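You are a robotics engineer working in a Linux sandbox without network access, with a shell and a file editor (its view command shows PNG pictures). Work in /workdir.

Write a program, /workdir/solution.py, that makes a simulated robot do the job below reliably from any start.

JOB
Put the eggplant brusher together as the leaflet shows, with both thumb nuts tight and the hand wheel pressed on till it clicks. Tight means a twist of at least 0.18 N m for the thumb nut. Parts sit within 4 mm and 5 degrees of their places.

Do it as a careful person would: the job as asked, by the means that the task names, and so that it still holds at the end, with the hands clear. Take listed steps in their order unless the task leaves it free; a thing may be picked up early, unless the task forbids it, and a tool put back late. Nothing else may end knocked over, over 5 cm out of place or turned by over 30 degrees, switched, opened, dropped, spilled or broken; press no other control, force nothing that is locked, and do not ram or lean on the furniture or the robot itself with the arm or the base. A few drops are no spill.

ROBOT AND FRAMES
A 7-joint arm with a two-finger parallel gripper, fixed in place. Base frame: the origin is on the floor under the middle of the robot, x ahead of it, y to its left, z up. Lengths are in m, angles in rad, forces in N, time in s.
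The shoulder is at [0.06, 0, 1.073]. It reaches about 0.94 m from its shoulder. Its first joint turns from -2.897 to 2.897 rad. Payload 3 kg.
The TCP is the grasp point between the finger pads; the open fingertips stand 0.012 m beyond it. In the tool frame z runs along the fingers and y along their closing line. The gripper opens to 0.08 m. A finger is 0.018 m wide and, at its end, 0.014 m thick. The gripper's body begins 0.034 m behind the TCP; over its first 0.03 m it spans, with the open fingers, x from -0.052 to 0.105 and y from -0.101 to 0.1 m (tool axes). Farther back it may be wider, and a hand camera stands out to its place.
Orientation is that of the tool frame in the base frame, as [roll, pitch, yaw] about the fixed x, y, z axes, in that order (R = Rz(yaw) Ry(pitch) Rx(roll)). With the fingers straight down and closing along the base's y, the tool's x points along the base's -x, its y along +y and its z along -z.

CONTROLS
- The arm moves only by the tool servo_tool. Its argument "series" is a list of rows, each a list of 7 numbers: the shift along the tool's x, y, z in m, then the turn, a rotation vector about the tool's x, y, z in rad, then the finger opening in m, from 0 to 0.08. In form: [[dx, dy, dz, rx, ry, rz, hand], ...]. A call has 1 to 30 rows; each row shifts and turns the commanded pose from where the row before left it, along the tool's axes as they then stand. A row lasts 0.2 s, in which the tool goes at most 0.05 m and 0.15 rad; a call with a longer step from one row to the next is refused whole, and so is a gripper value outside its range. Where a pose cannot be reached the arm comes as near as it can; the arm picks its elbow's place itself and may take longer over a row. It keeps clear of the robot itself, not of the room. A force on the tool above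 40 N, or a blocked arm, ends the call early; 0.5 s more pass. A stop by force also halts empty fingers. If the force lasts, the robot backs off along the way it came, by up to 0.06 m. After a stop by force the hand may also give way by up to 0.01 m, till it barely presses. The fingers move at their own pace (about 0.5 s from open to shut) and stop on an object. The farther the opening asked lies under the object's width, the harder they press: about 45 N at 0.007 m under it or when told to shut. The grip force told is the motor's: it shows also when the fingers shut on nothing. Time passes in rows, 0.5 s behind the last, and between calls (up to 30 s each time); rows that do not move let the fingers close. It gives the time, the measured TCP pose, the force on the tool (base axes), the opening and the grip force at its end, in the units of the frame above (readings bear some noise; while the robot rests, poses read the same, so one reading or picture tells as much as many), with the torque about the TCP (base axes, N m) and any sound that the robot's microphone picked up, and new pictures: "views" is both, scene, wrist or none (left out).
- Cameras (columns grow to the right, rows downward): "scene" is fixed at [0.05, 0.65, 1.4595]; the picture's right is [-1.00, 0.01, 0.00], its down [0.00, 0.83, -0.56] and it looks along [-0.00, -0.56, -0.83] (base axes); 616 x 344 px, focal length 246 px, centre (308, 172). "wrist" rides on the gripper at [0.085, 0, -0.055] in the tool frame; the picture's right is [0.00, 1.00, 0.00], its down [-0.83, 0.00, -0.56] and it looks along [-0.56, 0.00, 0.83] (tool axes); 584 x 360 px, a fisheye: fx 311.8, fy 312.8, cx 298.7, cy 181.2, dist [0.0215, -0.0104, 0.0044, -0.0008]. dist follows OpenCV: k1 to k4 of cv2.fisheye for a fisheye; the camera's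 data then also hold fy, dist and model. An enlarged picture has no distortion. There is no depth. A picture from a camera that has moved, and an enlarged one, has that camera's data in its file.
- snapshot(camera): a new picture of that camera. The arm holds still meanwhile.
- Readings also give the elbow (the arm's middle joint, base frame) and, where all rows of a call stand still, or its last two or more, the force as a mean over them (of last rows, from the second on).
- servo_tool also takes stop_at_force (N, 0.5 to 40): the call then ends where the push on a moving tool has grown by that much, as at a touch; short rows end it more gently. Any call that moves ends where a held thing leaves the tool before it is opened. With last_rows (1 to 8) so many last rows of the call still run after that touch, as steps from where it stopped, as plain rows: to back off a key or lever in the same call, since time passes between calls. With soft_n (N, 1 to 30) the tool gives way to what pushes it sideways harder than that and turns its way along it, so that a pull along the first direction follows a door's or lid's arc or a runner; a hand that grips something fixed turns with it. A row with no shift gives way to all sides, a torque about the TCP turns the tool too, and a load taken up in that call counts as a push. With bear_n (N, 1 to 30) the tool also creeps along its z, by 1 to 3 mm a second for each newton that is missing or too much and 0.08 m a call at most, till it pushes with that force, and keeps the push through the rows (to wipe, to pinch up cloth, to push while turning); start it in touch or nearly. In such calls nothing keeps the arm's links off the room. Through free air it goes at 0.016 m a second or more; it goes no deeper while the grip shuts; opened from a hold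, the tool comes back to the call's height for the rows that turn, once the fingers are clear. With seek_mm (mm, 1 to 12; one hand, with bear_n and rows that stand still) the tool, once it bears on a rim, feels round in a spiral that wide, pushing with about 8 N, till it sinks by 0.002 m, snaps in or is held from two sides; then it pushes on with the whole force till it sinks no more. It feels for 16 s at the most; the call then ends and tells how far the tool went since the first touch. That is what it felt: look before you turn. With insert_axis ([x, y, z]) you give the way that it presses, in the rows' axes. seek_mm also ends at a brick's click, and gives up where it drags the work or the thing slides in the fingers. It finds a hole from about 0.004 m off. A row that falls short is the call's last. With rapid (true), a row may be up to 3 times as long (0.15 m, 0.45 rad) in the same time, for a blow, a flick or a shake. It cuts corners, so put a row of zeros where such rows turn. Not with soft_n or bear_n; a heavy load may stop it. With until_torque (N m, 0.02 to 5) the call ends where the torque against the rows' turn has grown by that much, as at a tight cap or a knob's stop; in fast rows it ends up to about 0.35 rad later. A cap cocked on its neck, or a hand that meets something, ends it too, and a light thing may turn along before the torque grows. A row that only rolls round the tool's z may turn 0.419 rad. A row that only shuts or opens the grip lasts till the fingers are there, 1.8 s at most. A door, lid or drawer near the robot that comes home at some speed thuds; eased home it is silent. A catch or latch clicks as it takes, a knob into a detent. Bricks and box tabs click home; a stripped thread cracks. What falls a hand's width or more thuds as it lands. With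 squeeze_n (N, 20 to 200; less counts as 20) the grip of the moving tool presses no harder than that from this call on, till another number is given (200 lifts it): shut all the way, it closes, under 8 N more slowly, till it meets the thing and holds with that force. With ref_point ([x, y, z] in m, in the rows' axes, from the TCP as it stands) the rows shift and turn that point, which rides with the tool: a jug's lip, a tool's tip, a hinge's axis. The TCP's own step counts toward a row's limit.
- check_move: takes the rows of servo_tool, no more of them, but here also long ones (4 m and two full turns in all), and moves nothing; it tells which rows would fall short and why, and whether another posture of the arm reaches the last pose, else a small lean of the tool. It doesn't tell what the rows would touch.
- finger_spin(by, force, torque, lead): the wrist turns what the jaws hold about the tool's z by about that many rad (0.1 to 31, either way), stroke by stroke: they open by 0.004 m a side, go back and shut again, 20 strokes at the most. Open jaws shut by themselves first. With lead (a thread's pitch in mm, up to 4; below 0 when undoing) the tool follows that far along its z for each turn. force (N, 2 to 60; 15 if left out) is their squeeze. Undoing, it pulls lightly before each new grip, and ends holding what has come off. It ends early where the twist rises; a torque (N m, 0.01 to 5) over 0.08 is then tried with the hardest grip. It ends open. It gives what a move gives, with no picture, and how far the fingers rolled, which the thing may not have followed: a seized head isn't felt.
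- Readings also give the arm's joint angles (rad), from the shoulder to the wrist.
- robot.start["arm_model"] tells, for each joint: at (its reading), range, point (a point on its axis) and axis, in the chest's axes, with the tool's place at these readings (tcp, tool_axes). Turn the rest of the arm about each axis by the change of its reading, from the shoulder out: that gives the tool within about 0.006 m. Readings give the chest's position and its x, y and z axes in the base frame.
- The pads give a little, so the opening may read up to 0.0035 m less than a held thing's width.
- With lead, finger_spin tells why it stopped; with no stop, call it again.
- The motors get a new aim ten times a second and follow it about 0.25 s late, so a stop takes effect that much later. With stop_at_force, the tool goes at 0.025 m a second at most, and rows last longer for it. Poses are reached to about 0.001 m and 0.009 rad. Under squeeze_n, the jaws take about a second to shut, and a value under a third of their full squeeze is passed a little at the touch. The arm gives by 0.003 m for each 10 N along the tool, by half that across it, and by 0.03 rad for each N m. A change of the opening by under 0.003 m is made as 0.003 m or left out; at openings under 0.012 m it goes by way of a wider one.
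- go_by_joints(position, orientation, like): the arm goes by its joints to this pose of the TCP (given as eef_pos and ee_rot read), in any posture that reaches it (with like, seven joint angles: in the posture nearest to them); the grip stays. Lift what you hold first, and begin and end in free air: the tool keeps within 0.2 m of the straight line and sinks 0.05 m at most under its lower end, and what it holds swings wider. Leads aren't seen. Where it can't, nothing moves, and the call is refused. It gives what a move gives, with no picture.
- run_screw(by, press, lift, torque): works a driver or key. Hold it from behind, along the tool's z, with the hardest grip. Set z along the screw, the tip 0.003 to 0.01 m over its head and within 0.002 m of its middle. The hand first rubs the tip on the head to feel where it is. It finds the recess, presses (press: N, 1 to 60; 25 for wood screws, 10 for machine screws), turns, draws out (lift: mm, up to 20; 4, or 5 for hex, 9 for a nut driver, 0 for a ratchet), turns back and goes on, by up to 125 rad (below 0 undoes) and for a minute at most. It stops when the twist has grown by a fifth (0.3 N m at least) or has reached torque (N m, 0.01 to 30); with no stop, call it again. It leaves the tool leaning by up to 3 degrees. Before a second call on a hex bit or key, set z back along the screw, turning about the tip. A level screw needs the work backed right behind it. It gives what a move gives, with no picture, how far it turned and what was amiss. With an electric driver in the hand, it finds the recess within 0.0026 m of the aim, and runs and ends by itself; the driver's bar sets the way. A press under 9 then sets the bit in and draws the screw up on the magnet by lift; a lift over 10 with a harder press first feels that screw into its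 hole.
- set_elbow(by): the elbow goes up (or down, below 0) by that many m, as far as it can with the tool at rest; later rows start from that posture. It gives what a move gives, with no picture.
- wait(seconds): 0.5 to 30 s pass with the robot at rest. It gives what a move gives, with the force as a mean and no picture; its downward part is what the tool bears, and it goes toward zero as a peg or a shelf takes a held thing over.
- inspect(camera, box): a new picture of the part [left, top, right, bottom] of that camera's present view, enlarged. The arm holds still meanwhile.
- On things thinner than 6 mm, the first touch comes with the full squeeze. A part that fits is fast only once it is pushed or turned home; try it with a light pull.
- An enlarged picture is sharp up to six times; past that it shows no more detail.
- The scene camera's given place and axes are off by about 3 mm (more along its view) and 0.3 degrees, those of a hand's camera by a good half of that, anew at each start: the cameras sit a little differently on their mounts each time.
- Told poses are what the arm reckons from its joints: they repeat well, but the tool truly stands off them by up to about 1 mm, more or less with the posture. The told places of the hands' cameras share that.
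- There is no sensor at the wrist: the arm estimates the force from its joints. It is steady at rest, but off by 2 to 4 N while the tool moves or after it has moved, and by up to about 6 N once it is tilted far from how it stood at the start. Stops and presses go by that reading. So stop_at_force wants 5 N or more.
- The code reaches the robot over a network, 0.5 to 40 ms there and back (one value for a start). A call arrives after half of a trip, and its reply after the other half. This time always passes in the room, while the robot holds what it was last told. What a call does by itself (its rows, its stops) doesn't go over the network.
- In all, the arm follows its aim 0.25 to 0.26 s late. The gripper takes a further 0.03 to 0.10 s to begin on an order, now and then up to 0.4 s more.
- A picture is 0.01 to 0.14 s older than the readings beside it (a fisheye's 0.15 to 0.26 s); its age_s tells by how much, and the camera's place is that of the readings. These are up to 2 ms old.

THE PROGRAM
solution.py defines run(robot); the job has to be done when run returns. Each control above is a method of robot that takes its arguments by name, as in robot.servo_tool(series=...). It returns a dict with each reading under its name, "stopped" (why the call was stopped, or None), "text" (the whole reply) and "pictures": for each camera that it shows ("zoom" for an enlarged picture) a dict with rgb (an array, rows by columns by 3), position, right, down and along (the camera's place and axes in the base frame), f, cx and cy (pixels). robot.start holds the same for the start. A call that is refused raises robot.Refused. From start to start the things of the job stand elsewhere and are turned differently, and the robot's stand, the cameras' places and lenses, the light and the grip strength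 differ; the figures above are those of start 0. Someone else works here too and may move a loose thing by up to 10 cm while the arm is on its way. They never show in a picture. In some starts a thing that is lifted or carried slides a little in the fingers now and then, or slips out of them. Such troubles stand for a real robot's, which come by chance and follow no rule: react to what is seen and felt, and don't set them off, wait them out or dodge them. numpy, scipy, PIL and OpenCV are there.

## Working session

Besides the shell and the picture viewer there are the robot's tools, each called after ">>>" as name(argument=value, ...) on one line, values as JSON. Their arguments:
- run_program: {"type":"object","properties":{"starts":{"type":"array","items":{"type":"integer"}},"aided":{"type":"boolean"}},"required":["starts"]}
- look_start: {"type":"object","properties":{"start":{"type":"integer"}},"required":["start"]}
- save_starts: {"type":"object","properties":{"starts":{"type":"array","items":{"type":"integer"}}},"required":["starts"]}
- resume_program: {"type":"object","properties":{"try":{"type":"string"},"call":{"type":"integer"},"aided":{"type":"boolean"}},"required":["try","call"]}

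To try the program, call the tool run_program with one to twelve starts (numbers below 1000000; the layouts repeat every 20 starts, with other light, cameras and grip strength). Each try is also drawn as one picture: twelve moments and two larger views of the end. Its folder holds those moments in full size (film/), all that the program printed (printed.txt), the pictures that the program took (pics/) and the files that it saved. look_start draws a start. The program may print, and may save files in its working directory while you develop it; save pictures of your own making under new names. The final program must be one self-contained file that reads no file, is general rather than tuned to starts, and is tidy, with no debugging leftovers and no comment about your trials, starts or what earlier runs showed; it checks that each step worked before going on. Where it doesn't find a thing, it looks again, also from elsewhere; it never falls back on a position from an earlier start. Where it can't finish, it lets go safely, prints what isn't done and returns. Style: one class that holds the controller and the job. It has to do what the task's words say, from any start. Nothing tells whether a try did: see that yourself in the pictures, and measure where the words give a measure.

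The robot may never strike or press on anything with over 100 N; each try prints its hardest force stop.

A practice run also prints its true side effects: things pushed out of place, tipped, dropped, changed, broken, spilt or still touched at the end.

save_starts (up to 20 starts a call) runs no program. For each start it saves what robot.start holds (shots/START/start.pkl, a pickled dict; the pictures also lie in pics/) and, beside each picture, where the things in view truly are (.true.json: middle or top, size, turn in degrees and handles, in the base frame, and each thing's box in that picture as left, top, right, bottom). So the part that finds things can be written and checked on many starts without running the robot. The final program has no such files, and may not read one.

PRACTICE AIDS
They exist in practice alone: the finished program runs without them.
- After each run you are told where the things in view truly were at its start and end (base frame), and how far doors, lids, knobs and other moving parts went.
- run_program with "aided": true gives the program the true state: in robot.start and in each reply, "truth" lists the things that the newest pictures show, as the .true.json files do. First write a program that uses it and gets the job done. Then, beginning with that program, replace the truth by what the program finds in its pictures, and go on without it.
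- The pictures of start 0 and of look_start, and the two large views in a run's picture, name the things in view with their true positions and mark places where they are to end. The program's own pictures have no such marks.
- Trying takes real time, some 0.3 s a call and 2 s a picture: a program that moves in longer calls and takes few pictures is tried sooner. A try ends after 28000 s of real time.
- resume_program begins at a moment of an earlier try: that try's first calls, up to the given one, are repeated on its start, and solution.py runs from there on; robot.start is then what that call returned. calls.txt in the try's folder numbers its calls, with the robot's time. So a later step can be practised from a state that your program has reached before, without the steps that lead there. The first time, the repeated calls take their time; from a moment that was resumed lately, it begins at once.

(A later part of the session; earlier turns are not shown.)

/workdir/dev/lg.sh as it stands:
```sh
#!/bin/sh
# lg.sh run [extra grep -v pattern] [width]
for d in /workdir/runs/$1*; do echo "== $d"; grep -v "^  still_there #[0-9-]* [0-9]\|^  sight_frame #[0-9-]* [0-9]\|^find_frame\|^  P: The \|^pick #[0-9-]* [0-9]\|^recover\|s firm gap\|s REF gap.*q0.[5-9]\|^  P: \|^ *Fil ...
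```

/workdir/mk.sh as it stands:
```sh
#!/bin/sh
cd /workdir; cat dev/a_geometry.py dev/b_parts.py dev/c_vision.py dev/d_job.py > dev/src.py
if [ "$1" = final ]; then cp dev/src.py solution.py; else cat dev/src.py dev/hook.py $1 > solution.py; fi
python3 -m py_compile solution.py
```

```bash
cd /workdir; ./mk.sh; sed -n 287,640p dev/d_job.py
```

```text
        points = on_level(view, pixels, self.bench + 0.01)
        field = np.ones(pixels.shape[:2], bool) if self.outline is None else self.on_bench(points, -0.01)
        if self.leaflet.T is not None:
            field &= (points - self.leaflet.T[:3, 3]) @ np.cross(UP, self.leaflet.T[:3, 0]) < 0.03
            field &= ~paint(view.shape, outlines(view, LEAFLET, self.leaflet.T))[::4, ::4]
        view.field = cv2.resize(np.uint8(field), view.shape[::-1]) > 0

    def on_bench(self, points, margin):
        return inset(self.outline, points) > margin

    def ground(self, thing):
        """The height of the bench under a thing, or of the board if the thing's middle is over that."""
        if self.board.T is not None:
            slab = apply(self.board.T, self.board.kind.corners)
            if inset(hull(slab), apply(thing.T, thing.kind.middle)) > 0:
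                return self.bench + self.board.kind.height
        return self.bench

    def viewpoints(self, points, distance, elevation, count, but=(), start=0):
        """Tool poses that see some points well and from different sides; start turns the first one (degrees)."""
        centre = points.mean(0)
        outward = np.degrees(np.arctan2(*(centre - self.shoulder)[1::-1]))
        options = np.array(list(product(range(-180, 180, 15), (0, 9, -9, 18, -18))), float)
        poses = []
        for heading, steeper in options:
            R = angles(z=outward + heading) @ angles(y=min(elevation + steeper, 88) + 90) @ angles(z=90)
            poses.append(pose(centre - distance * R[:, 2], R @ angles(x=-5)) @ inv(self.camera))
        poses = np.array(poses)
        around = self.obstacles(centre + 0.1 * UP, *but)
        fine = self.reaches(poses, self.raised(poses)) & (clearance(poses, hand(0.08), around) > 0.025)
        if not fine.any():
            return []
        options, poses = options[fine], poses[fine]
        hidden = [behind_blocks(around, points, (T @ self.camera)[:3, 3]).mean() for T in poses]
        cost = 150 * np.array(hidden) + np.abs(options[:, 1])
        apart = np.abs((options[:, 0] - start - 75 * self.tries + 180) % 360 - 180)
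        chosen = [np.argmin(cost + 0.2 * apart)]
        while len(chosen) < count:
            apart = np.abs((options[:, :1] - options[chosen, 0] + 180) % 360 - 180).min(1)
            chosen.append(np.argmin(cost + np.maximum(100 - apart, 0) + 0.1 * np.abs(options[:, 0])))
        return poses[sorted(set(chosen), key=lambda i: options[i, 0])]

    def look(self, points, half, distance, elevation, count=1, **choice):
        points = np.atleast_2d(points)
        views = []
        for T in self.viewpoints(points, distance, elevation, count, **choice):
            self.travel(T)
            views.append(self.picture(points.mean(0), half))
        return [v for v in views if v]

    def look_at(self, thing, least=0.0):
        """Two close views of a thing from different sides; other ones at each try."""
        self.set_opening(0.08)
        return self.look(apply(thing.T, thing.kind.corners), max(thing.kind.size / 2 + 0.06, least), 0.3,
                         61 - 10 * (self.tries % 2), 2, but=self.carried(thing), start=50)

    def remeasure(self, thing, views, spread):
        others = self.beside(thing)
        maps = [shrink(v, thing.kind, others, apply(thing.T, thing.kind.corners)[:, 2].min()) for v in views]
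        return measure(views, maps, thing.kind, thing.T, others, spread)

    def search(self, thing, views, heights, guess=None, least=FOUND):
        """Looks for a thing in the views, at some heights over the bench; it is then known, or not."""
        flat = thing.name in ("frame", "board", "packet")
        avoid = thing.missed if least < SURE else thing.missed[:-1]  # a sure find earns a second close look
        find = detect(views, thing.kind, self.beside(thing), self.bench + (0 if flat else heights[0]),
                      LEVEL if flat else LOOSE, (0,) if flat else heights - heights[0], guess, least, thing.dropped,
                      avoid, self.station if thing is self.frame else None)
        thing.T = find.T if find and self.on_bench(apply(find.T, thing.kind.middle), -0.01) else None
        return thing.T is not None

    def update(self, views, *but):
        """Checks the loose things that the views show; tells whether one is not where it was."""
        gone = []
        for thing in self.things:
            if thing.T is None or thing.seat or any(thing is b for b in but):
                continue
            centre = apply(thing.T, thing.kind.middle)
            beyond = thing.kind.size / 4
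            if not any(in_picture(v, project(v, centre), -beyond * pixels_per_m(v, centre)) for v in views):
                continue
            fit = self.remeasure(thing, views, STANDING if thing.name in ("frame", "board") else KNOWN)
            if fit.denied:
                gone.append(thing)
            elif fit.seen > 0.4 and fit.score > FOUND:
                thing.T = fit.T
        for thing in gone:
            thing.T = None
        return bool(gone)

    def find_frame(self):
        """Wide looks round the robot, till the frame shows with the bench round it."""
        ring = np.array([angles(z=a)[:, 0] * 0.135 for a in range(0, 360, 10)])
        for swing in (0, 40, -40, 80, -80, 120, -120):
            outward = angles(z=self.facing + swing + 13 * self.tries)[:, 0]
            self.gains = None
            views = self.look((self.shoulder + 0.62 * outward) * (1, 1, 0) + self.bench * UP, 0.42, 0.62, 68)
            self.chart(views)
            find = detect(views, self.frame.kind, [], self.bench, (20, 20, 20, 0.1, 0.1, 10))
            self.outline = self.gains = None
            if find and find.score > SURE and has_colour(views, "bench", apply(find.T, ring)).mean() > 0.15:
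                self.frame.T = find.T
                return views
        raise Setback("the frame is not in sight")

    def calibrate(self):
        """Measures the frame, the bench's height and the camera's mount together, from views all round and a touch."""
        kind = self.frame.kind
        views = self.look(apply(self.frame.T, kind.corners), 0.16, 0.36, 61, 4, but=[self.frame])
        find = detect(views, kind, [], self.frame.T[2, 3], (10, 10, 10, 0.1, 0.1, 10), np.arange(-0.06, 0.061, 0.006))
        if not find:
            self.frame.T = None
            raise Setback("the frame is not where it was")
        T = find.T
        for touched in (False, True):
            self.mount = np.eye(4)
            for view in views:
                view.T = view.told
            T, quality = fit_edges(views, kind, T, T, (5, 5, 0.01 if touched else 5, 0.01, 0.01, 2), [],
                                   (6, 4, 3, 2, 1.5, 1, 0.7, 0.5, 0.5), self.mount)
            self.frame.T, self.bench = T, T[2, 3]
            if quality < 0.5:
                raise Setback("the views of the frame disagree")
            if not touched:
                T = shifted(T, self.touch_wall() * UP)

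    def touch_wall(self):
        """Feels for the top of a wall of the frame; how far above the seen place it is."""
        spots = np.array([self.frame.T @ drawn(x, y, 87, angles(z=z) @ DOWN)
                          for x, y, z in product((87, -87), (-52, 44), (0, 180))])
        spots = spots[self.reaches(spots, self.raised(spots))]
        if not len(spots):
            raise Setback("the frame is out of reach")
        spot = min(spots, key=lambda T: norm(T[:3, 3] - self.shoulder))
        self.set_opening(0)
        self.travel(shifted(spot, 0.04 * UP))
        self.creep(shifted(spot, 0.007 * UP))
        touched = not self.glide(shifted(spot, -0.01 * UP), step=0.001, stop_at_force=6)
        above = self.tool[2, 3] - spot[2, 3]
        self.rise()
        self.set_opening(0.08)
        if not touched:
            raise Setback("the frame's wall was not felt")
        return above

    def survey(self, wanted=()):
        """Overviews of the bench; finds whatever is not known, with more views while something wanted is missing."""
        self.set_opening(0.08)
        out = unit((self.centre - self.shoulder) * (1, 1, 0))
        rounds = [[(-0.08, -0.2, 0), (-0.08, 0, 0), (-0.08, 0.22, 0)],
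                  [(-0.05, -0.12, 90), (-0.05, 0.14, -90)],
                  [(-0.22, -0.3, 0), (-0.22, 0.35, 0), (0.05, -0.38, 0), (0.05, 0.42, 0)]]
        views = []
        for stops in rounds:
            for ahead, left, side in stops:
                views += self.look(self.centre + ahead * out + left * np.cross(UP, out), 0.25, 0.5, 74, start=side)
            self.chart(views)
            self.update(views)
            for least, thing in product((SURE, FOUND), self.things):
                if thing.T is None and not thing.seat:
                    if self.search(thing, views, np.arange(0, 0.1 if thing.dropped else 0.021, 0.004), least=least):
                        self.take_note(thing, views)
            if all(t.T is not None for t in [self.frame, *wanted]):
                return
        for thing in self.things:
            thing.missed.clear()
        raise Setback("not found: " + ", ".join(t.name for t in [self.frame, *wanted] if t.T is None))

    def chart(self, views):
        """Adds what the views show of the bench top to its outline."""
        points = [bench_points(v, self.bench) for v in views] + [self.outline] * (self.outline is not None)
        if sum(map(len, points)) > 2:
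            self.outline = hull(np.vstack(points))
        for view in views:
            self.mark_field(view)

    def take_note(self, thing, views):
        """What a newly found thing tells about its surroundings."""
        brushes = [t for t in self.things if t.name.endswith("brush") and t.T is not None]
        if thing is self.board:
            holder = self.centre if self.guard.T is None else self.guard.T[:3, 3]
            if apply(inv(thing.T), holder)[1] < 0:
                thing.T = thing.T @ pose(R=angles(z=180))
            back = thing.T[:3, 1] * np.sign(thing.T[:3, 1] @ (thing.T[:3, 3] - self.shoulder))
            edge = find_leaflet(views, self.centre, back)
            if edge is not None:
                self.leaflet.T = edge @ pose(R=angles(x=-30))
            for view in views:
                self.mark_field(view)
        elif len(brushes) == 2 and not self.fixtures:
            centre = np.mean([t.T[:3, 3] for t in brushes], 0) * (1, 1, 0) + self.bench * UP
            yaw = np.degrees(np.arctan2(brushes[1].T[1, 0], brushes[1].T[0, 0]))
            self.fixtures.append(Bag(name="roller rest", kind=ROLLER_REST, T=pose(centre, angles(z=yaw))))

    def locate(self, thing):
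        """Measures a thing and its neighbours from two sides."""
        kind = thing.kind
        middle, low = apply(thing.T, kind.middle), apply(thing.T, kind.corners)[:, 2].min() - self.bench
        views = self.look_at(thing)
        moved = self.update(views, thing)
        if not self.search(thing, views, np.arange(max(low - 0.02, 0), max(low, 0) + 0.02, 0.002), thing.T):
            thing.missed.append(middle)
            raise Setback(f"the {thing.name} is not where it was")
        level = levelled(kind, thing.T)
        if attitude_gap(kind, level, thing.T) < 3:
            sunk = max(self.ground(thing) - apply(level, kind.corners)[:, 2].min(), 0)
            thing.T = shifted(level, sunk * UP)
            thing.T = self.remeasure(thing, views, (2, 2, 0.1 if sunk else 1, 0.1, 0.1, 2)).T
        if moved:
            T = thing.T
            self.survey([thing])
            if norm(thing.T[:3, 3] - T[:3, 3]) > 0.005:
                raise Setback(f"the {thing.name} has been moved")
            thing.T = T

    # ------------------------------------------------------------ choosing grips

    def room(self, poses, openings, around, ways=(np.zeros(3),)):
        """The hand's clearance at poses, backed off from them along its fingers, and shifted by other ways."""
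        result = np.zeros(len(poses))
        for opening in np.unique(openings):
            some = poses[openings == opening]
            path = [shifted(some, -back * some[:, :3, 2]) for back in (0.012, 0.025)] + [shifted(some, w) for w in ways]
            gaps = clearance(np.concatenate(path), hand(opening), around)
            result[openings == opening] = gaps.reshape(len(path), -1).min(0)
        return result

    def screened(self, thing, tools):
        """At which poses of the tool other things stand between the hand camera and a part."""
        around = self.obstacles(thing.T[:3, 3], thing)
        points = apply(thing.T, thing.kind.middle) + 0.012 * np.array([[1, 0, 1], [-1, 0, 1], [0, 1, 1], [0, -1, 1]])
        return np.array([behind_blocks(around, points, eye).any() for eye in (tools @ self.camera)[:, :3, 3]])

    def pick_costs(self, thing, picks, widths, dip=0):
        """What it costs to take a thing with the tool at each pose, and how far to open beyond its width."""
        around = self.obstacles(thing.T[:3, 3], thing, dip=dip)
        here = gather([(around, np.eye(4)), (thing.kind.blocks, thing.T)])
        margins = np.array([0.012, 0.008, 0.005])
        costs = np.array([crowding(self.room(picks, widths + m, here), 0.0007) for m in margins])
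        cost = costs.min(0)
        fine = np.flatnonzero(np.isfinite(cost))
        if len(fine):
            cost[fine] += 15 * self.screened(thing, picks[fine])
            free = self.room(picks[fine], widths[fine] + margins[-1], around, LIFTS[1:]) > 0
            cost[fine[~(free & self.reaches(picks[fine], self.raised(picks[fine])))]] = np.inf
        return cost, margins[costs.argmin(0)]

    def snags(self, thing, poses):
        """Whether a thing that went through some poses would run into something that it doesn't touch at the first."""
        gaps = clearance(poses, thing.kind.blocks, self.obstacles(poses[:, :3, 3], thing))
        return gaps.min() < min(gaps[0], 0) - 0.002

    def put_costs(self, thing, puts, widths, entry):
        """What it costs to set a thing down with the tool at each pose, and how far to open beyond its width."""
        there = self.obstacles(puts[:, :3, 3], thing)
        margins = np.array([0.008, 0.0036])
        least, reserve = (-0.0018, 0) if thing is self.held else (-0.0008, thing.reserve)
        costs = np.array([crowding(self.room(puts, widths + m, there, (0 * entry, entry)), least) for m in margins])
        costs = costs / 2 + [[0], [3]]
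        cost = costs.min(0)
        fine = np.flatnonzero(np.isfinite(cost))
        if len(fine):
            far = shifted(puts[fine], reserve * unit((puts[fine, :3, 3] - self.shoulder) * (1, 1, 0)))
            cost[fine[~self.reaches(far, shifted(far, entry), self.raised(far, laden=False))]] = np.inf
        return cost, margins[costs.argmin(0)]

    def plan(self, thing, goals, extra, entry, slant=MOST_LEAN, tip=0, closing=0 * UP):
        """The best grip and goal for a thing, which enters its goal from goal + entry; a held thing keeps its grip.

        tip: the thing is let go this many degrees off its goal, swung round the closing line, and settles by itself.
        closing: the way that the tool's y has to point.
        """
        kind = thing.kind
        if thing is self.held:
            grips, widths, cost = inv(self.hold.T)[None], np.array([self.hold.width]), np.zeros(1)
            pick_cost = np.zeros(1)
        elif self.snags(thing, np.array([shifted(thing.T, lift) for lift in LIFTS])):
            return None
        else:
            upright = (lean(thing.T @ kind.grips) < MOST_LEAN) & ((thing.T @ kind.grips)[:, :3, 1] @ closing >= 0)
            grips, widths = kind.grips[upright], kind.widths[upright]
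            cost = kind.costs[upright] + 0.6 * lean(thing.T @ grips)
            pick_cost = np.full(len(grips), np.nan)
        margins = np.zeros(len(grips))
        tipped = grips @ pose(R=angles(y=tip))
        slants = np.degrees(np.arccos(np.clip(-goals[:, 2, :3] @ tipped[:, :3, 2].T, -1, 1)))
        slants[clearance(shifted(goals, entry), kind.blocks, self.obstacles(goals[:, :3, 3], thing)) < 0.001] = 180
        cost = cost + 0.8 * slants + extra[:, None]
        pairs = np.argwhere(slants < slant)[np.argsort(cost[slants < slant], kind="stable")]
        best = Bag(cost=np.inf)
        while len(pairs) and cost[tuple(pairs[0])] < best.cost:
            (g, i), pairs = pairs[:300].T, pairs[300:]
            new = np.unique(i[np.isnan(pick_cost[i])])
            if len(new):
                pick_cost[new], margins[new] = self.pick_costs(thing, thing.T @ grips[new], widths[new])
                pairs = pairs[~np.isinf(pick_cost[pairs[:, 1]])]
            total = cost[g, i] + pick_cost[i]
            g, i, total = (v[total < best.cost] for v in (g, i, total))
            if len(g):
                put_cost, release = self.put_costs(thing, goals[g] @ tipped[i], widths[i], entry)
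                k = np.argmin(total + put_cost)
                if total[k] + put_cost[k] < best.cost:
                    g, i = g[k], i[k]
                    best = Bag(cost=total[k] + put_cost[k], goal=goals[g] @ tipped[i] @ inv(grips[i]), index=g,
                               grip=grips[i], width=widths[i], margin=margins[i], release=release[k])
        return best if np.isfinite(best.cost) else None

    def plan_seat(self, thing, seat, closing=0 * UP):
        goals = self.frame.T @ seat.poses
        return self.plan(thing, goals, 6 * (1 - goals[:, 2, 2]), self.frame.T[:3, :3] @ seat.entry,
                         seat.slant + 4 * (thing is self.held), closing=closing)

    def free_spots(self, thing):
        """A few places on the bench where the kit was laid out, clear of other things and within easy reach."""
        radius = thing.kind.size / 2
        x, y = np.meshgrid(*[np.arange(-0.4, 0.41, 0.02)] * 2)
        points = self.centre + np.c_[x.ravel(), y.ravel(), 0 * x.ravel()]
        points = points[self.on_bench(points, radius + 0.02) & (inset(self.area, points) > radius - 0.07)]
        around = gather([(t.kind.blocks, t.T) for t in self.others(thing)])
        local = np.einsum("hnmi,mij->hnmj", (LIFTS[:, None] + points)[:, :, None] - around.centres, around.axes)
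        gaps = norm(np.maximum(np.abs(local) - around.halves, 0), axis=3).min(0) - radius
        tall = block_corners(around)[..., 2].max(1) > self.bench + 0.05
        merit = (np.minimum(gaps.min(1), 0.03) + 0.5 * np.minimum(gaps[:, tall].min(1), 0.1)
                 - 0.4 * np.maximum(np.abs(norm((points - self.shoulder)[:, :2], axis=1) - 0.54) - 0.1, 0))
        merit[gaps.min(1) < 0.005] = -np.inf
        spots = []
        while len(spots) < 3 and np.isfinite(merit).any():
            spots.append(points[np.argmax(merit)])
            merit[norm(points - spots[-1], axis=1) < 0.05] = -np.inf
        return spots

    def serves(self, thing, T, seat, better):
        """Whether a thing that lay at a pose could be taken for its seat, or be laid down in a better way."""
        kept = thing.T, self.held
        thing.T, self.held = T, None
        found = self.plan_seat(thing, seat) or any(next(self.plan_rests(thing, way), None) for way in better)
        thing.T, self.held = kept
        return bool(found)

    def plan_rests(self, thing, attitudes):
        """Poses on free spots, in some attitudes and facing any way, each with a move that lays a thing there."""
        kind = thing.kind
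        yaws = range(0, 360, 30 if kind.axis == 0 else 15)
        choices = list(product(enumerate(self.free_spots(thing)), attitudes, yaws))
        goals = np.array([resting(kind, angles(z=yaw) @ R, spot, self.bench) for (_, spot), R, yaw in choices])
        costs = np.array([8.0 * i for (i, _), _, _ in choices])
        for tips in [[0]] + [[kind.steady, -kind.steady]] * bool(kind.steady):
            while np.isfinite(costs).any():
                plans = [self.plan(thing, goals, costs, 0.02 * UP, tip=tip) for tip in tips]
                plan = min(filter(None, plans), key=lambda plan: plan.cost, default=None)
                if not plan:
                    break
                plan.goal = shifted(plan.goal, (self.bench - apply(plan.goal, kind.corners)[:, 2].min()) * UP)
                goal = goals[plan.index]
```

>>> run_program(starts=[432,433,443,440,426,429], aided=true)

```text
start 432: the program ran to its end; ended at 971 s after 429 calls; force stops 0; side effects: none; picture: runs/068_start432/film.png
truly, at the start (base frame, m): brusher frame middle [0.709, 0.395, 0.791], turned -43.0 degrees; dirt pan middle [0.835, 0.253, 0.751], turned 45.0 degrees; drive brush middle [0.481, 0.563, 0.769], turned -57.0 degrees; short brush middle [0.505, 0.498, 0.769], turned -57.0 degrees; bearing keeper middle [0.529, 0.25, 0.758], turned 22.0 degrees; bearing keeper middle [0.416, 0.371, 0.75], turned -85.0 degrees; splash guard middle [0.639, 0.212, 0.79], turned -42.0 degrees; thumb nut middle [0.498, 0.345, 0.752], turned -133.0 degrees; thumb nut middle [0.693, 0.235, 0.748], turned -116.0 degrees; hand wheel middle [0.696, 0.114, 0.775], turned -132.0 degrees; fittings board middle [0.602, 0.204, 0.752], turned -42.0 degrees
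truly, at the end (base frame, m): brusher frame middle [0.708, 0.394, 0.791], turned -43.0 degrees; dirt pan middle [0.708, 0.394, 0.761], turned -43.0 degrees; drive brush middle [0.699, 0.363, 0.801], turned -133.0 degrees; short brush middle [0.728, 0.416, 0.801], turned 47.0 degrees; bearing keeper middle [0.645, 0.454, 0.817], turned 137.0 degrees; bearing keeper middle [0.772, 0.336, 0.817], turned -43.0 degrees; splash guard middle [0.749, 0.439, 0.812], turned 137.0 degrees; thumb nut middle [0.772, 0.335, 0.835], turned 88.0 degrees; thumb nut middle [0.645, 0.454, 0.835], turned -92.0 degrees; hand wheel middle [0.774, 0.294, 0.801], turned 47.0 degrees; brusher leaflet middle [0.816, 0.626, 0.873], turned -36.0 degrees; roller rest middle [0.486, 0.527, 0.747], turned -57.0 degrees; fittings board middle [0.603, 0.205, 0.752], turned -42.0 degrees; light switch rocker middle [1.111, 0.564, 1.243], turned to 7.0 degrees (shut -7.0, open 7.0)
truly, parts that move: brown mailer right inner wall turns from 90 (shut) to 0 (open) degrees: -0 at the start, -0 to -0 on the way, -0 at the end; brown mailer right wall top turns from 90 (shut) to 0 (open) degrees: -0 at the start, -0 to -0 on the way, -0 at the end; brown mailer right back ear turns from 90 (shut) to 0 (open) degrees: 0 at the start, 0 to 0 on the way, 0 at the end; light switch rocker turns from -7 (shut) to 7 (open) degrees: 7 at the start, 7 to 7 on the way, 7 at the end

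start 433: the program ran to its end; ended at 975 s after 437 calls; force stops 0; side effects: none; picture: runs/068_start433/film.png
truly, at the start (base frame, m): brusher frame middle [0.623, 0.424, 0.791], turned -49.0 degrees; dirt pan middle [0.806, 0.333, 0.751], turned 22.0 degrees; drive brush middle [0.433, 0.592, 0.769], turned -52.0 degrees; short brush middle [0.463, 0.529, 0.769], turned -52.0 degrees; bearing keeper middle [0.375, 0.41, 0.75], turned -112.0 degrees; bearing keeper middle [0.498, 0.336, 0.758], turned 62.0 degrees; splash guard middle [0.606, 0.275, 0.79], turned -47.0 degrees; thumb nut middle [0.556, 0.191, 0.748], turned 41.0 degrees; thumb nut middle [0.408, 0.32, 0.748], turned 12.0 degrees; hand wheel middle [0.654, 0.172, 0.775], turned -137.0 degrees; seed packet middle [0.291, 0.579, 0.749], turned -41.0 degrees; brown mailer right inner wall middle [0.247, 0.658, 0.741], turned to -0.0 degrees (shut 90.0, open 0.0); roller rest middle [0.441, 0.556, 0.747], turned -52.0 degrees; brown mailer right wall top middle [0.223, 0.682, 0.741], turned to -0.0 degrees (shut 90.0, open 0.0); brown mailer right front ear middle [0.135, 0.66, 0.741], turned to -0.0 degrees (shut 90.0, open 0.0); seed packet middle [0.383, 0.671, 0.749], turned -48.0 degrees
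truly, at the end (base frame, m): brusher frame middle [0.622, 0.424, 0.791], turned -49.0 degrees; dirt pan middle [0.623, 0.423, 0.761], turned -49.0 degrees; drive brush middle [0.61, 0.394, 0.801], turned -139.0 degrees; short brush middle [0.645, 0.443, 0.801], turned -139.0 degrees; bearing keeper middle [0.68, 0.358, 0.817], turned -49.0 degrees; bearing keeper middle [0.565, 0.489, 0.817], turned -49.0 degrees; splash guard middle [0.667, 0.463, 0.812], turned 131.0 degrees; thumb nut middle [0.565, 0.489, 0.835], turned 15.0 degrees; thumb nut middle [0.68, 0.358, 0.835], turned 168.0 degrees; hand wheel middle [0.677, 0.318, 0.801], turned -139.0 degrees; brusher leaflet middle [0.777, 0.646, 0.873], turned -45.0 degrees; fittings board middle [0.569, 0.271, 0.752], turned -47.0 degrees; roller rest middle [0.442, 0.555, 0.747], turned -52.0 degrees; seed packet middle [0.383, 0.671, 0.749], turned -48.0 degrees
truly, parts that move: brown mailer right inner wall turns from 90 (shut) to 0 (open) degrees: -0 at the start, -0 to -0 on the way, -0 at the end; brown mailer right wall top turns from 90 (shut) to 0 (open) degrees: -0 at the start, -0 to -0 on the way, -0 at the end; brown mailer right front ear turns from 90 (shut) to 0 (open) degrees: -0 at the start, -0 to -0 on the way, -0 at the end; brown mailer right outer wall turns from 90 (shut) to 0 (open) degrees: -0 at the start, -0 to -0 on the way, -0 at the end

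start 443: the program ran to its end; ended at 1496 s after 756 calls; force stops 0; side effects: none; picture: runs/068_start443/film.png
truly, at the start (base frame, m): brusher frame middle [0.619, 0.47, 0.791], turned -138.0 degrees; dirt pan middle [0.733, 0.365, 0.751], turned -132.0 degrees; drive brush middle [0.402, 0.678, 0.769], turned -33.0 degrees; short brush middle [0.45, 0.628, 0.769], turned -33.0 degrees; bearing keeper middle [0.392, 0.426, 0.758], turned -20.0 degrees; bearing keeper middle [0.331, 0.531, 0.75], turned 30.0 degrees; splash guard middle [0.533, 0.338, 0.79], turned -49.0 degrees; thumb nut middle [0.562, 0.568, 0.748], turned -136.0 degrees; thumb nut middle [0.51, 0.249, 0.756], turned -177.0 degrees; hand wheel middle [0.578, 0.234, 0.775], turned -139.0 degrees; fittings board middle [0.495, 0.334, 0.752], turned -49.0 degrees
truly, at the end (base frame, m): brusher frame middle [0.643, 0.466, 0.791], turned -140.0 degrees; dirt pan middle [0.644, 0.466, 0.761], turned 41.0 degrees; drive brush middle [0.614, 0.478, 0.801], turned 130.0 degrees; short brush middle [0.663, 0.444, 0.801], turned 130.0 degrees; bearing keeper middle [0.709, 0.522, 0.817], turned 40.0 degrees; bearing keeper middle [0.577, 0.409, 0.817], turned -138.0 degrees; splash guard middle [0.683, 0.42, 0.812], turned 40.0 degrees; thumb nut middle [0.71, 0.522, 0.835], turned -82.0 degrees; thumb nut middle [0.577, 0.409, 0.835], turned 96.0 degrees; hand wheel middle [0.536, 0.413, 0.801], turned 130.0 degrees; fittings board middle [0.495, 0.334, 0.752], turned -48.0 degrees; brusher leaflet middle [0.735, 0.685, 0.873], turned -49.0 degrees
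truly, parts that move: brown mailer right inner wall turns from 90 (shut) to 0 (open) degrees: -0 at the start, -0 to -0 on the way, -0 at the end; brown mailer right wall top turns from 90 (shut) to 0 (open) degrees: -0 at the start, -0 to -0 on the way, -0 at the end; brown mailer right back ear turns from 90 (shut) to 0 (open) degrees: 0 at the start, 0 to 0 on the way, 0 at the end

start 440: the program ran to its end; ended at 958 s after 439 calls; force stops 0; side effects: none; picture: runs/068_start440/film.png
truly, at the start (base frame, m): brusher frame middle [0.619, 0.464, 0.791], turned -39.0 degrees; dirt pan middle [0.76, 0.333, 0.751], turned -47.0 degrees; drive brush middle [0.412, 0.652, 0.769], turned -38.0 degrees; short brush middle [0.456, 0.597, 0.769], turned -38.0 degrees; bearing keeper middle [0.379, 0.475, 0.75], turned -150.0 degrees; bearing keeper middle [0.446, 0.394, 0.758], turned 15.0 degrees; splash guard middle [0.579, 0.31, 0.79], turned -48.0 degrees; thumb nut middle [0.477, 0.246, 0.748], turned 149.0 degrees; thumb nut middle [0.543, 0.3, 0.756], turned -164.0 degrees; hand wheel middle [0.625, 0.207, 0.775], turned -138.0 degrees; seed packet middle [0.255, 0.614, 0.749], turned -41.0 degrees; brown mailer right inner wall middle [0.211, 0.694, 0.741], turned to -0.0 degrees (shut 90.0, open 0.0); roller rest middle [0.428, 0.619, 0.747], turned -38.0 degrees
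truly, at the end (base frame, m): brusher frame middle [0.619, 0.463, 0.791], turned -39.0 degrees; dirt pan middle [0.62, 0.463, 0.761], turned 142.0 degrees; drive brush middle [0.612, 0.432, 0.801], turned -129.0 degrees; short brush middle [0.637, 0.486, 0.801], turned -129.0 degrees; bearing keeper middle [0.552, 0.518, 0.817], turned -39.0 degrees; bearing keeper middle [0.687, 0.409, 0.817], turned 141.0 degrees; splash guard middle [0.658, 0.51, 0.812], turned 141.0 degrees; thumb nut middle [0.687, 0.409, 0.835], turned 95.0 degrees; thumb nut middle [0.551, 0.518, 0.835], turned -4.0 degrees; hand wheel middle [0.692, 0.368, 0.801], turned -129.0 degrees; brusher leaflet middle [0.796, 0.642, 0.873], turned -35.0 degrees; fittings board middle [0.541, 0.306, 0.752], turned -48.0 degrees; roller rest middle [0.429, 0.619, 0.747], turned -38.0 degrees
truly, parts that move: brown mailer right inner wall turns from 90 (shut) to 0 (open) degrees: -0 at the start, -0 to -0 on the way, -0 at the end; brown mailer right wall top turns from 90 (shut) to 0 (open) degrees: -0 at the start, -0 to -0 on the way, -0 at the end; brown mailer right back ear turns from 90 (shut) to 0 (open) degrees: 0 at the start, 0 to 0 on the way, 0 at the end; brown mailer right outer wall turns from 90 (shut) to 0 (open) degrees: -0 at the start, -0 to -0 on the way, -0 at the end

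start 426: the program ran to its end; ended at 934 s after 411 calls; force stops 0; side effects: none; picture: runs/068_start426/film.png
truly, at the start (base frame, m): brusher frame middle [0.434, -0.549, 0.791], turned -134.0 degrees; dirt pan middle [0.278, -0.684, 0.751], turned -49.0 degrees; drive brush middle [0.536, -0.355, 0.769], turned -136.0 degrees; short brush middle [0.476, -0.391, 0.769], turned -136.0 degrees; bearing keeper middle [0.228, -0.386, 0.758], turned 141.0 degrees; bearing keeper middle [0.536, -0.271, 0.75], turned -135.0 degrees; splash guard middle [0.205, -0.486, 0.79], turned -135.0 degrees; thumb nut middle [0.406, -0.252, 0.748], turned 129.0 degrees; thumb nut middle [0.22, -0.554, 0.748], turned 31.0 degrees; hand wheel middle [0.104, -0.538, 0.775], turned 135.0 degrees; seed packet middle [0.544, -0.185, 0.749], turned -131.0 degrees; roller rest middle [0.501, -0.367, 0.747], turned -136.0 degrees; brown mailer right inner wall middle [0.623, -0.141, 0.741], turned to -0.0 degrees (shut 90.0, open 0.0); brown mailer right wall top middle [0.646, -0.117, 0.741], turned to -0.0 degrees (shut 90.0, open 0.0); brown mailer right front ear middle [0.624, -0.029, 0.741], turned to -0.0 degrees (shut 90.0, open 0.0); seed packet middle [0.636, -0.277, 0.749], turned -138.0 degrees
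truly, at the end (base frame, m): brusher frame middle [0.434, -0.549, 0.791], turned -134.0 degrees; dirt pan middle [0.433, -0.549, 0.761], turned -135.0 degrees; drive brush middle [0.404, -0.539, 0.801], turned 136.0 degrees; short brush middle [0.456, -0.569, 0.801], turned 136.0 degrees; bearing keeper middle [0.496, -0.486, 0.817], turned -134.0 degrees; bearing keeper middle [0.374, -0.612, 0.817], turned -134.0 degrees; splash guard middle [0.477, -0.591, 0.812], turned 46.0 degrees; thumb nut middle [0.374, -0.611, 0.835], turned -170.0 degrees; thumb nut middle [0.495, -0.486, 0.835], turned 90.0 degrees; hand wheel middle [0.333, -0.612, 0.801], turned 136.0 degrees; brusher leaflet middle [0.572, -0.696, 0.873], turned -132.0 degrees; roller rest middle [0.498, -0.369, 0.747], turned -136.0 degrees; fittings board middle [0.199, -0.449, 0.752], turned -135.0 degrees; seed packet middle [0.636, -0.277, 0.749], turned -138.0 degrees
truly, parts that move: brown mailer right inner wall turns from 90 (shut) to 0 (open) degrees: -0 at the start, -0 to -0 on the way, -0 at the end; brown mailer right wall top turns from 90 (shut) to 0 (open) degrees: -0 at the start, -0 to -0 on the way, -0 at the end; brown mailer right front ear turns from 90 (shut) to 0 (open) degrees: -0 at the start, -0 to -0 on the way, -0 at the end; brown mailer right outer wall turns from 90 (shut) to 0 (open) degrees: -0 at the start, -0 to -0 on the way, -0 at the end

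start 429: the program ran to its end; ended at 930 s after 430 calls; force stops 0; side effects: none; picture: runs/068_start429/film.png
truly, at the start (base frame, m): brusher frame middle [0.591, 0.4, 0.791], turned 126.0 degrees; dirt pan middle [0.737, 0.248, 0.751], turned 47.0 degrees; drive brush middle [0.421, 0.548, 0.769], turned -41.0 degrees; short brush middle [0.462, 0.492, 0.769], turned -41.0 degrees; bearing keeper middle [0.447, 0.292, 0.758], turned 46.0 degrees; bearing keeper middle [0.483, 0.329, 0.758], turned 46.0 degrees; splash guard middle [0.585, 0.241, 0.79], turned -44.0 degrees; thumb nut middle [0.321, 0.381, 0.748], turned 144.0 degrees; thumb nut middle [0.591, 0.181, 0.756], turned 172.0 degrees; hand wheel middle [0.638, 0.141, 0.775], turned -134.0 degrees; fittings board middle [0.547, 0.234, 0.752], turned -44.0 degrees
truly, at the end (base frame, m): brusher frame middle [0.591, 0.4, 0.791], turned 127.0 degrees; dirt pan middle [0.591, 0.4, 0.761], turned 127.0 degrees; drive brush middle [0.606, 0.429, 0.801], turned 37.0 degrees; short brush middle [0.568, 0.382, 0.801], turned -144.0 degrees; bearing keeper middle [0.54, 0.47, 0.817], turned -54.0 degrees; bearing keeper middle [0.643, 0.33, 0.817], turned -53.0 degrees; splash guard middle [0.543, 0.365, 0.812], turned -53.0 degrees; thumb nut middle [0.539, 0.47, 0.835], turned 99.0 degrees; thumb nut middle [0.643, 0.33, 0.835], turned 127.0 degrees; hand wheel middle [0.545, 0.511, 0.801], turned 36.0 degrees; fittings board middle [0.549, 0.235, 0.752], turned -44.0 degrees; roller rest middle [0.436, 0.514, 0.747], turned -41.0 degrees; brusher leaflet middle [0.729, 0.644, 0.873], turned -41.0 degrees; seed packet middle [0.347, 0.636, 0.749], turned -48.0 degrees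; seed packet middle [0.255, 0.544, 0.749], turned -41.0 degrees
truly, parts that move: brown mailer right inner wall turns from 90 (shut) to 0 (open) degrees: -0 at the start, -0 to -0 on the way, -0 at the end; brown mailer right wall top turns from 90 (shut) to 0 (open) degrees: -0 at the start, -0 to -0 on the way, -0 at the end; brown mailer right outer wall turns from 90 (shut) to 0 (open) degrees: -0 at the start, -0 to -0 on the way, -0 at the end
```

```bash
cd /workdir; for d in runs/068_*; do echo == $d; grep -c "rose to the torque" $d/log.txt; grep -A1 "finger_spin STOP" $d/log.txt | grep rolled | cut -c1-140; grep -v "is in place" $d/printed.txt | cut -c1-140 | head -12; done; cat dev/l2.sh
```

```text
== runs/068_start426
2
   #265 finger_spin: fingers rolled: 5.777 / strokes: 5 / j [-0.98  0.7  -0.14  1.67  0.15  0.77 -0.91] z 0.8453 gap 39.1
   #313 finger_spin: fingers rolled: 5.69 / strokes: 4 / j [-0.43  0.66 -0.45  1.81  0.42  0.75  0.91] z 0.8461 gap 38.9
== runs/068_start429
2
   #287 finger_spin: fingers rolled: 5.48 / strokes: 5 / j [ 0.49  0.68  0.32  1.73 -0.28  0.77 -0.33] z 0.8457 gap 39.0
   #332 finger_spin: fingers rolled: 5.917 / strokes: 5 / j [ 0.33  0.67  0.21  1.72 -0.21  0.78 -0.33] z 0.8458 gap 39.0
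== runs/068_start432
2
   #266 finger_spin: fingers rolled: 5.829 / strokes: 4 / j [ 0.34  1.11  0.18  0.91 -0.16  1.16 -0.6 ] z 0.8456 gap 38.9
   #331 finger_spin: fingers rolled: 6.266 / strokes: 6 / j [ 0.48  0.88  0.24  1.34 -0.23  0.94 -0.39] z 0.8463 gap 41.5
== runs/068_start433
2
   #291 finger_spin: fingers rolled: 5.62 / strokes: 5 / j [ 0.24  0.82  0.35  1.48 -0.29  0.9  -0.99] z 0.8460 gap 39.1
   #339 finger_spin: fingers rolled: 5.829 / strokes: 5 / j [ 0.5   0.78  0.33  1.55 -0.3   0.87 -0.48] z 0.8454 gap 38.7
== runs/068_start440
2
   #296 finger_spin: fingers rolled: 5.917 / strokes: 6 / j [ 0.39  0.91  0.26  1.31 -0.24  0.94 -0.58] z 0.8456 gap 38.5
   #342 finger_spin: fingers rolled: 6.109 / strokes: 4 / j [ 0.61  0.8   0.25  1.49 -0.22  0.88 -0.08] z 0.8458 gap 38.5
== runs/068_start443
2
   #523 finger_spin: fingers rolled: 6.074 / strokes: 5 / j [ 0.65  0.52  0.08  1.97 -0.06  0.67 -0.44] z 0.8460 gap 39.2
   #630 finger_spin: fingers rolled: 5.515 / strokes: 4 / j [ 0.72  1.08 -0.02  0.94  0.03  1.12  1.03] z 0.8456 gap 38.9
#!/bin/sh
/workdir/dev/lg.sh "$1" '^locate.*err\|^confirm #[0-9-]* [0-9]\|^plan_seat\|^plan_aside.*none\|^insert #[0-9-]* [0-9]\|^slot_in #[0-9-]* [0-9]\|finger_spin\(:\| STOP the twist\)\|^tighten #[0-9-]* [0-9]\|try 0 at\|^calibrate #[0-9-]* [0-9]\|^survey #[0-9-]* [0-9]\|heard: snap\|^press_on #[0-9-]* [0-9]\|^set_down #[0-9-]* [0-9]\|^drag #[0-9-]* [0-9]\|^pick\|^shift_frame #[0-9-]* [0-9]\|it sank and bears' ${2:-140}
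```

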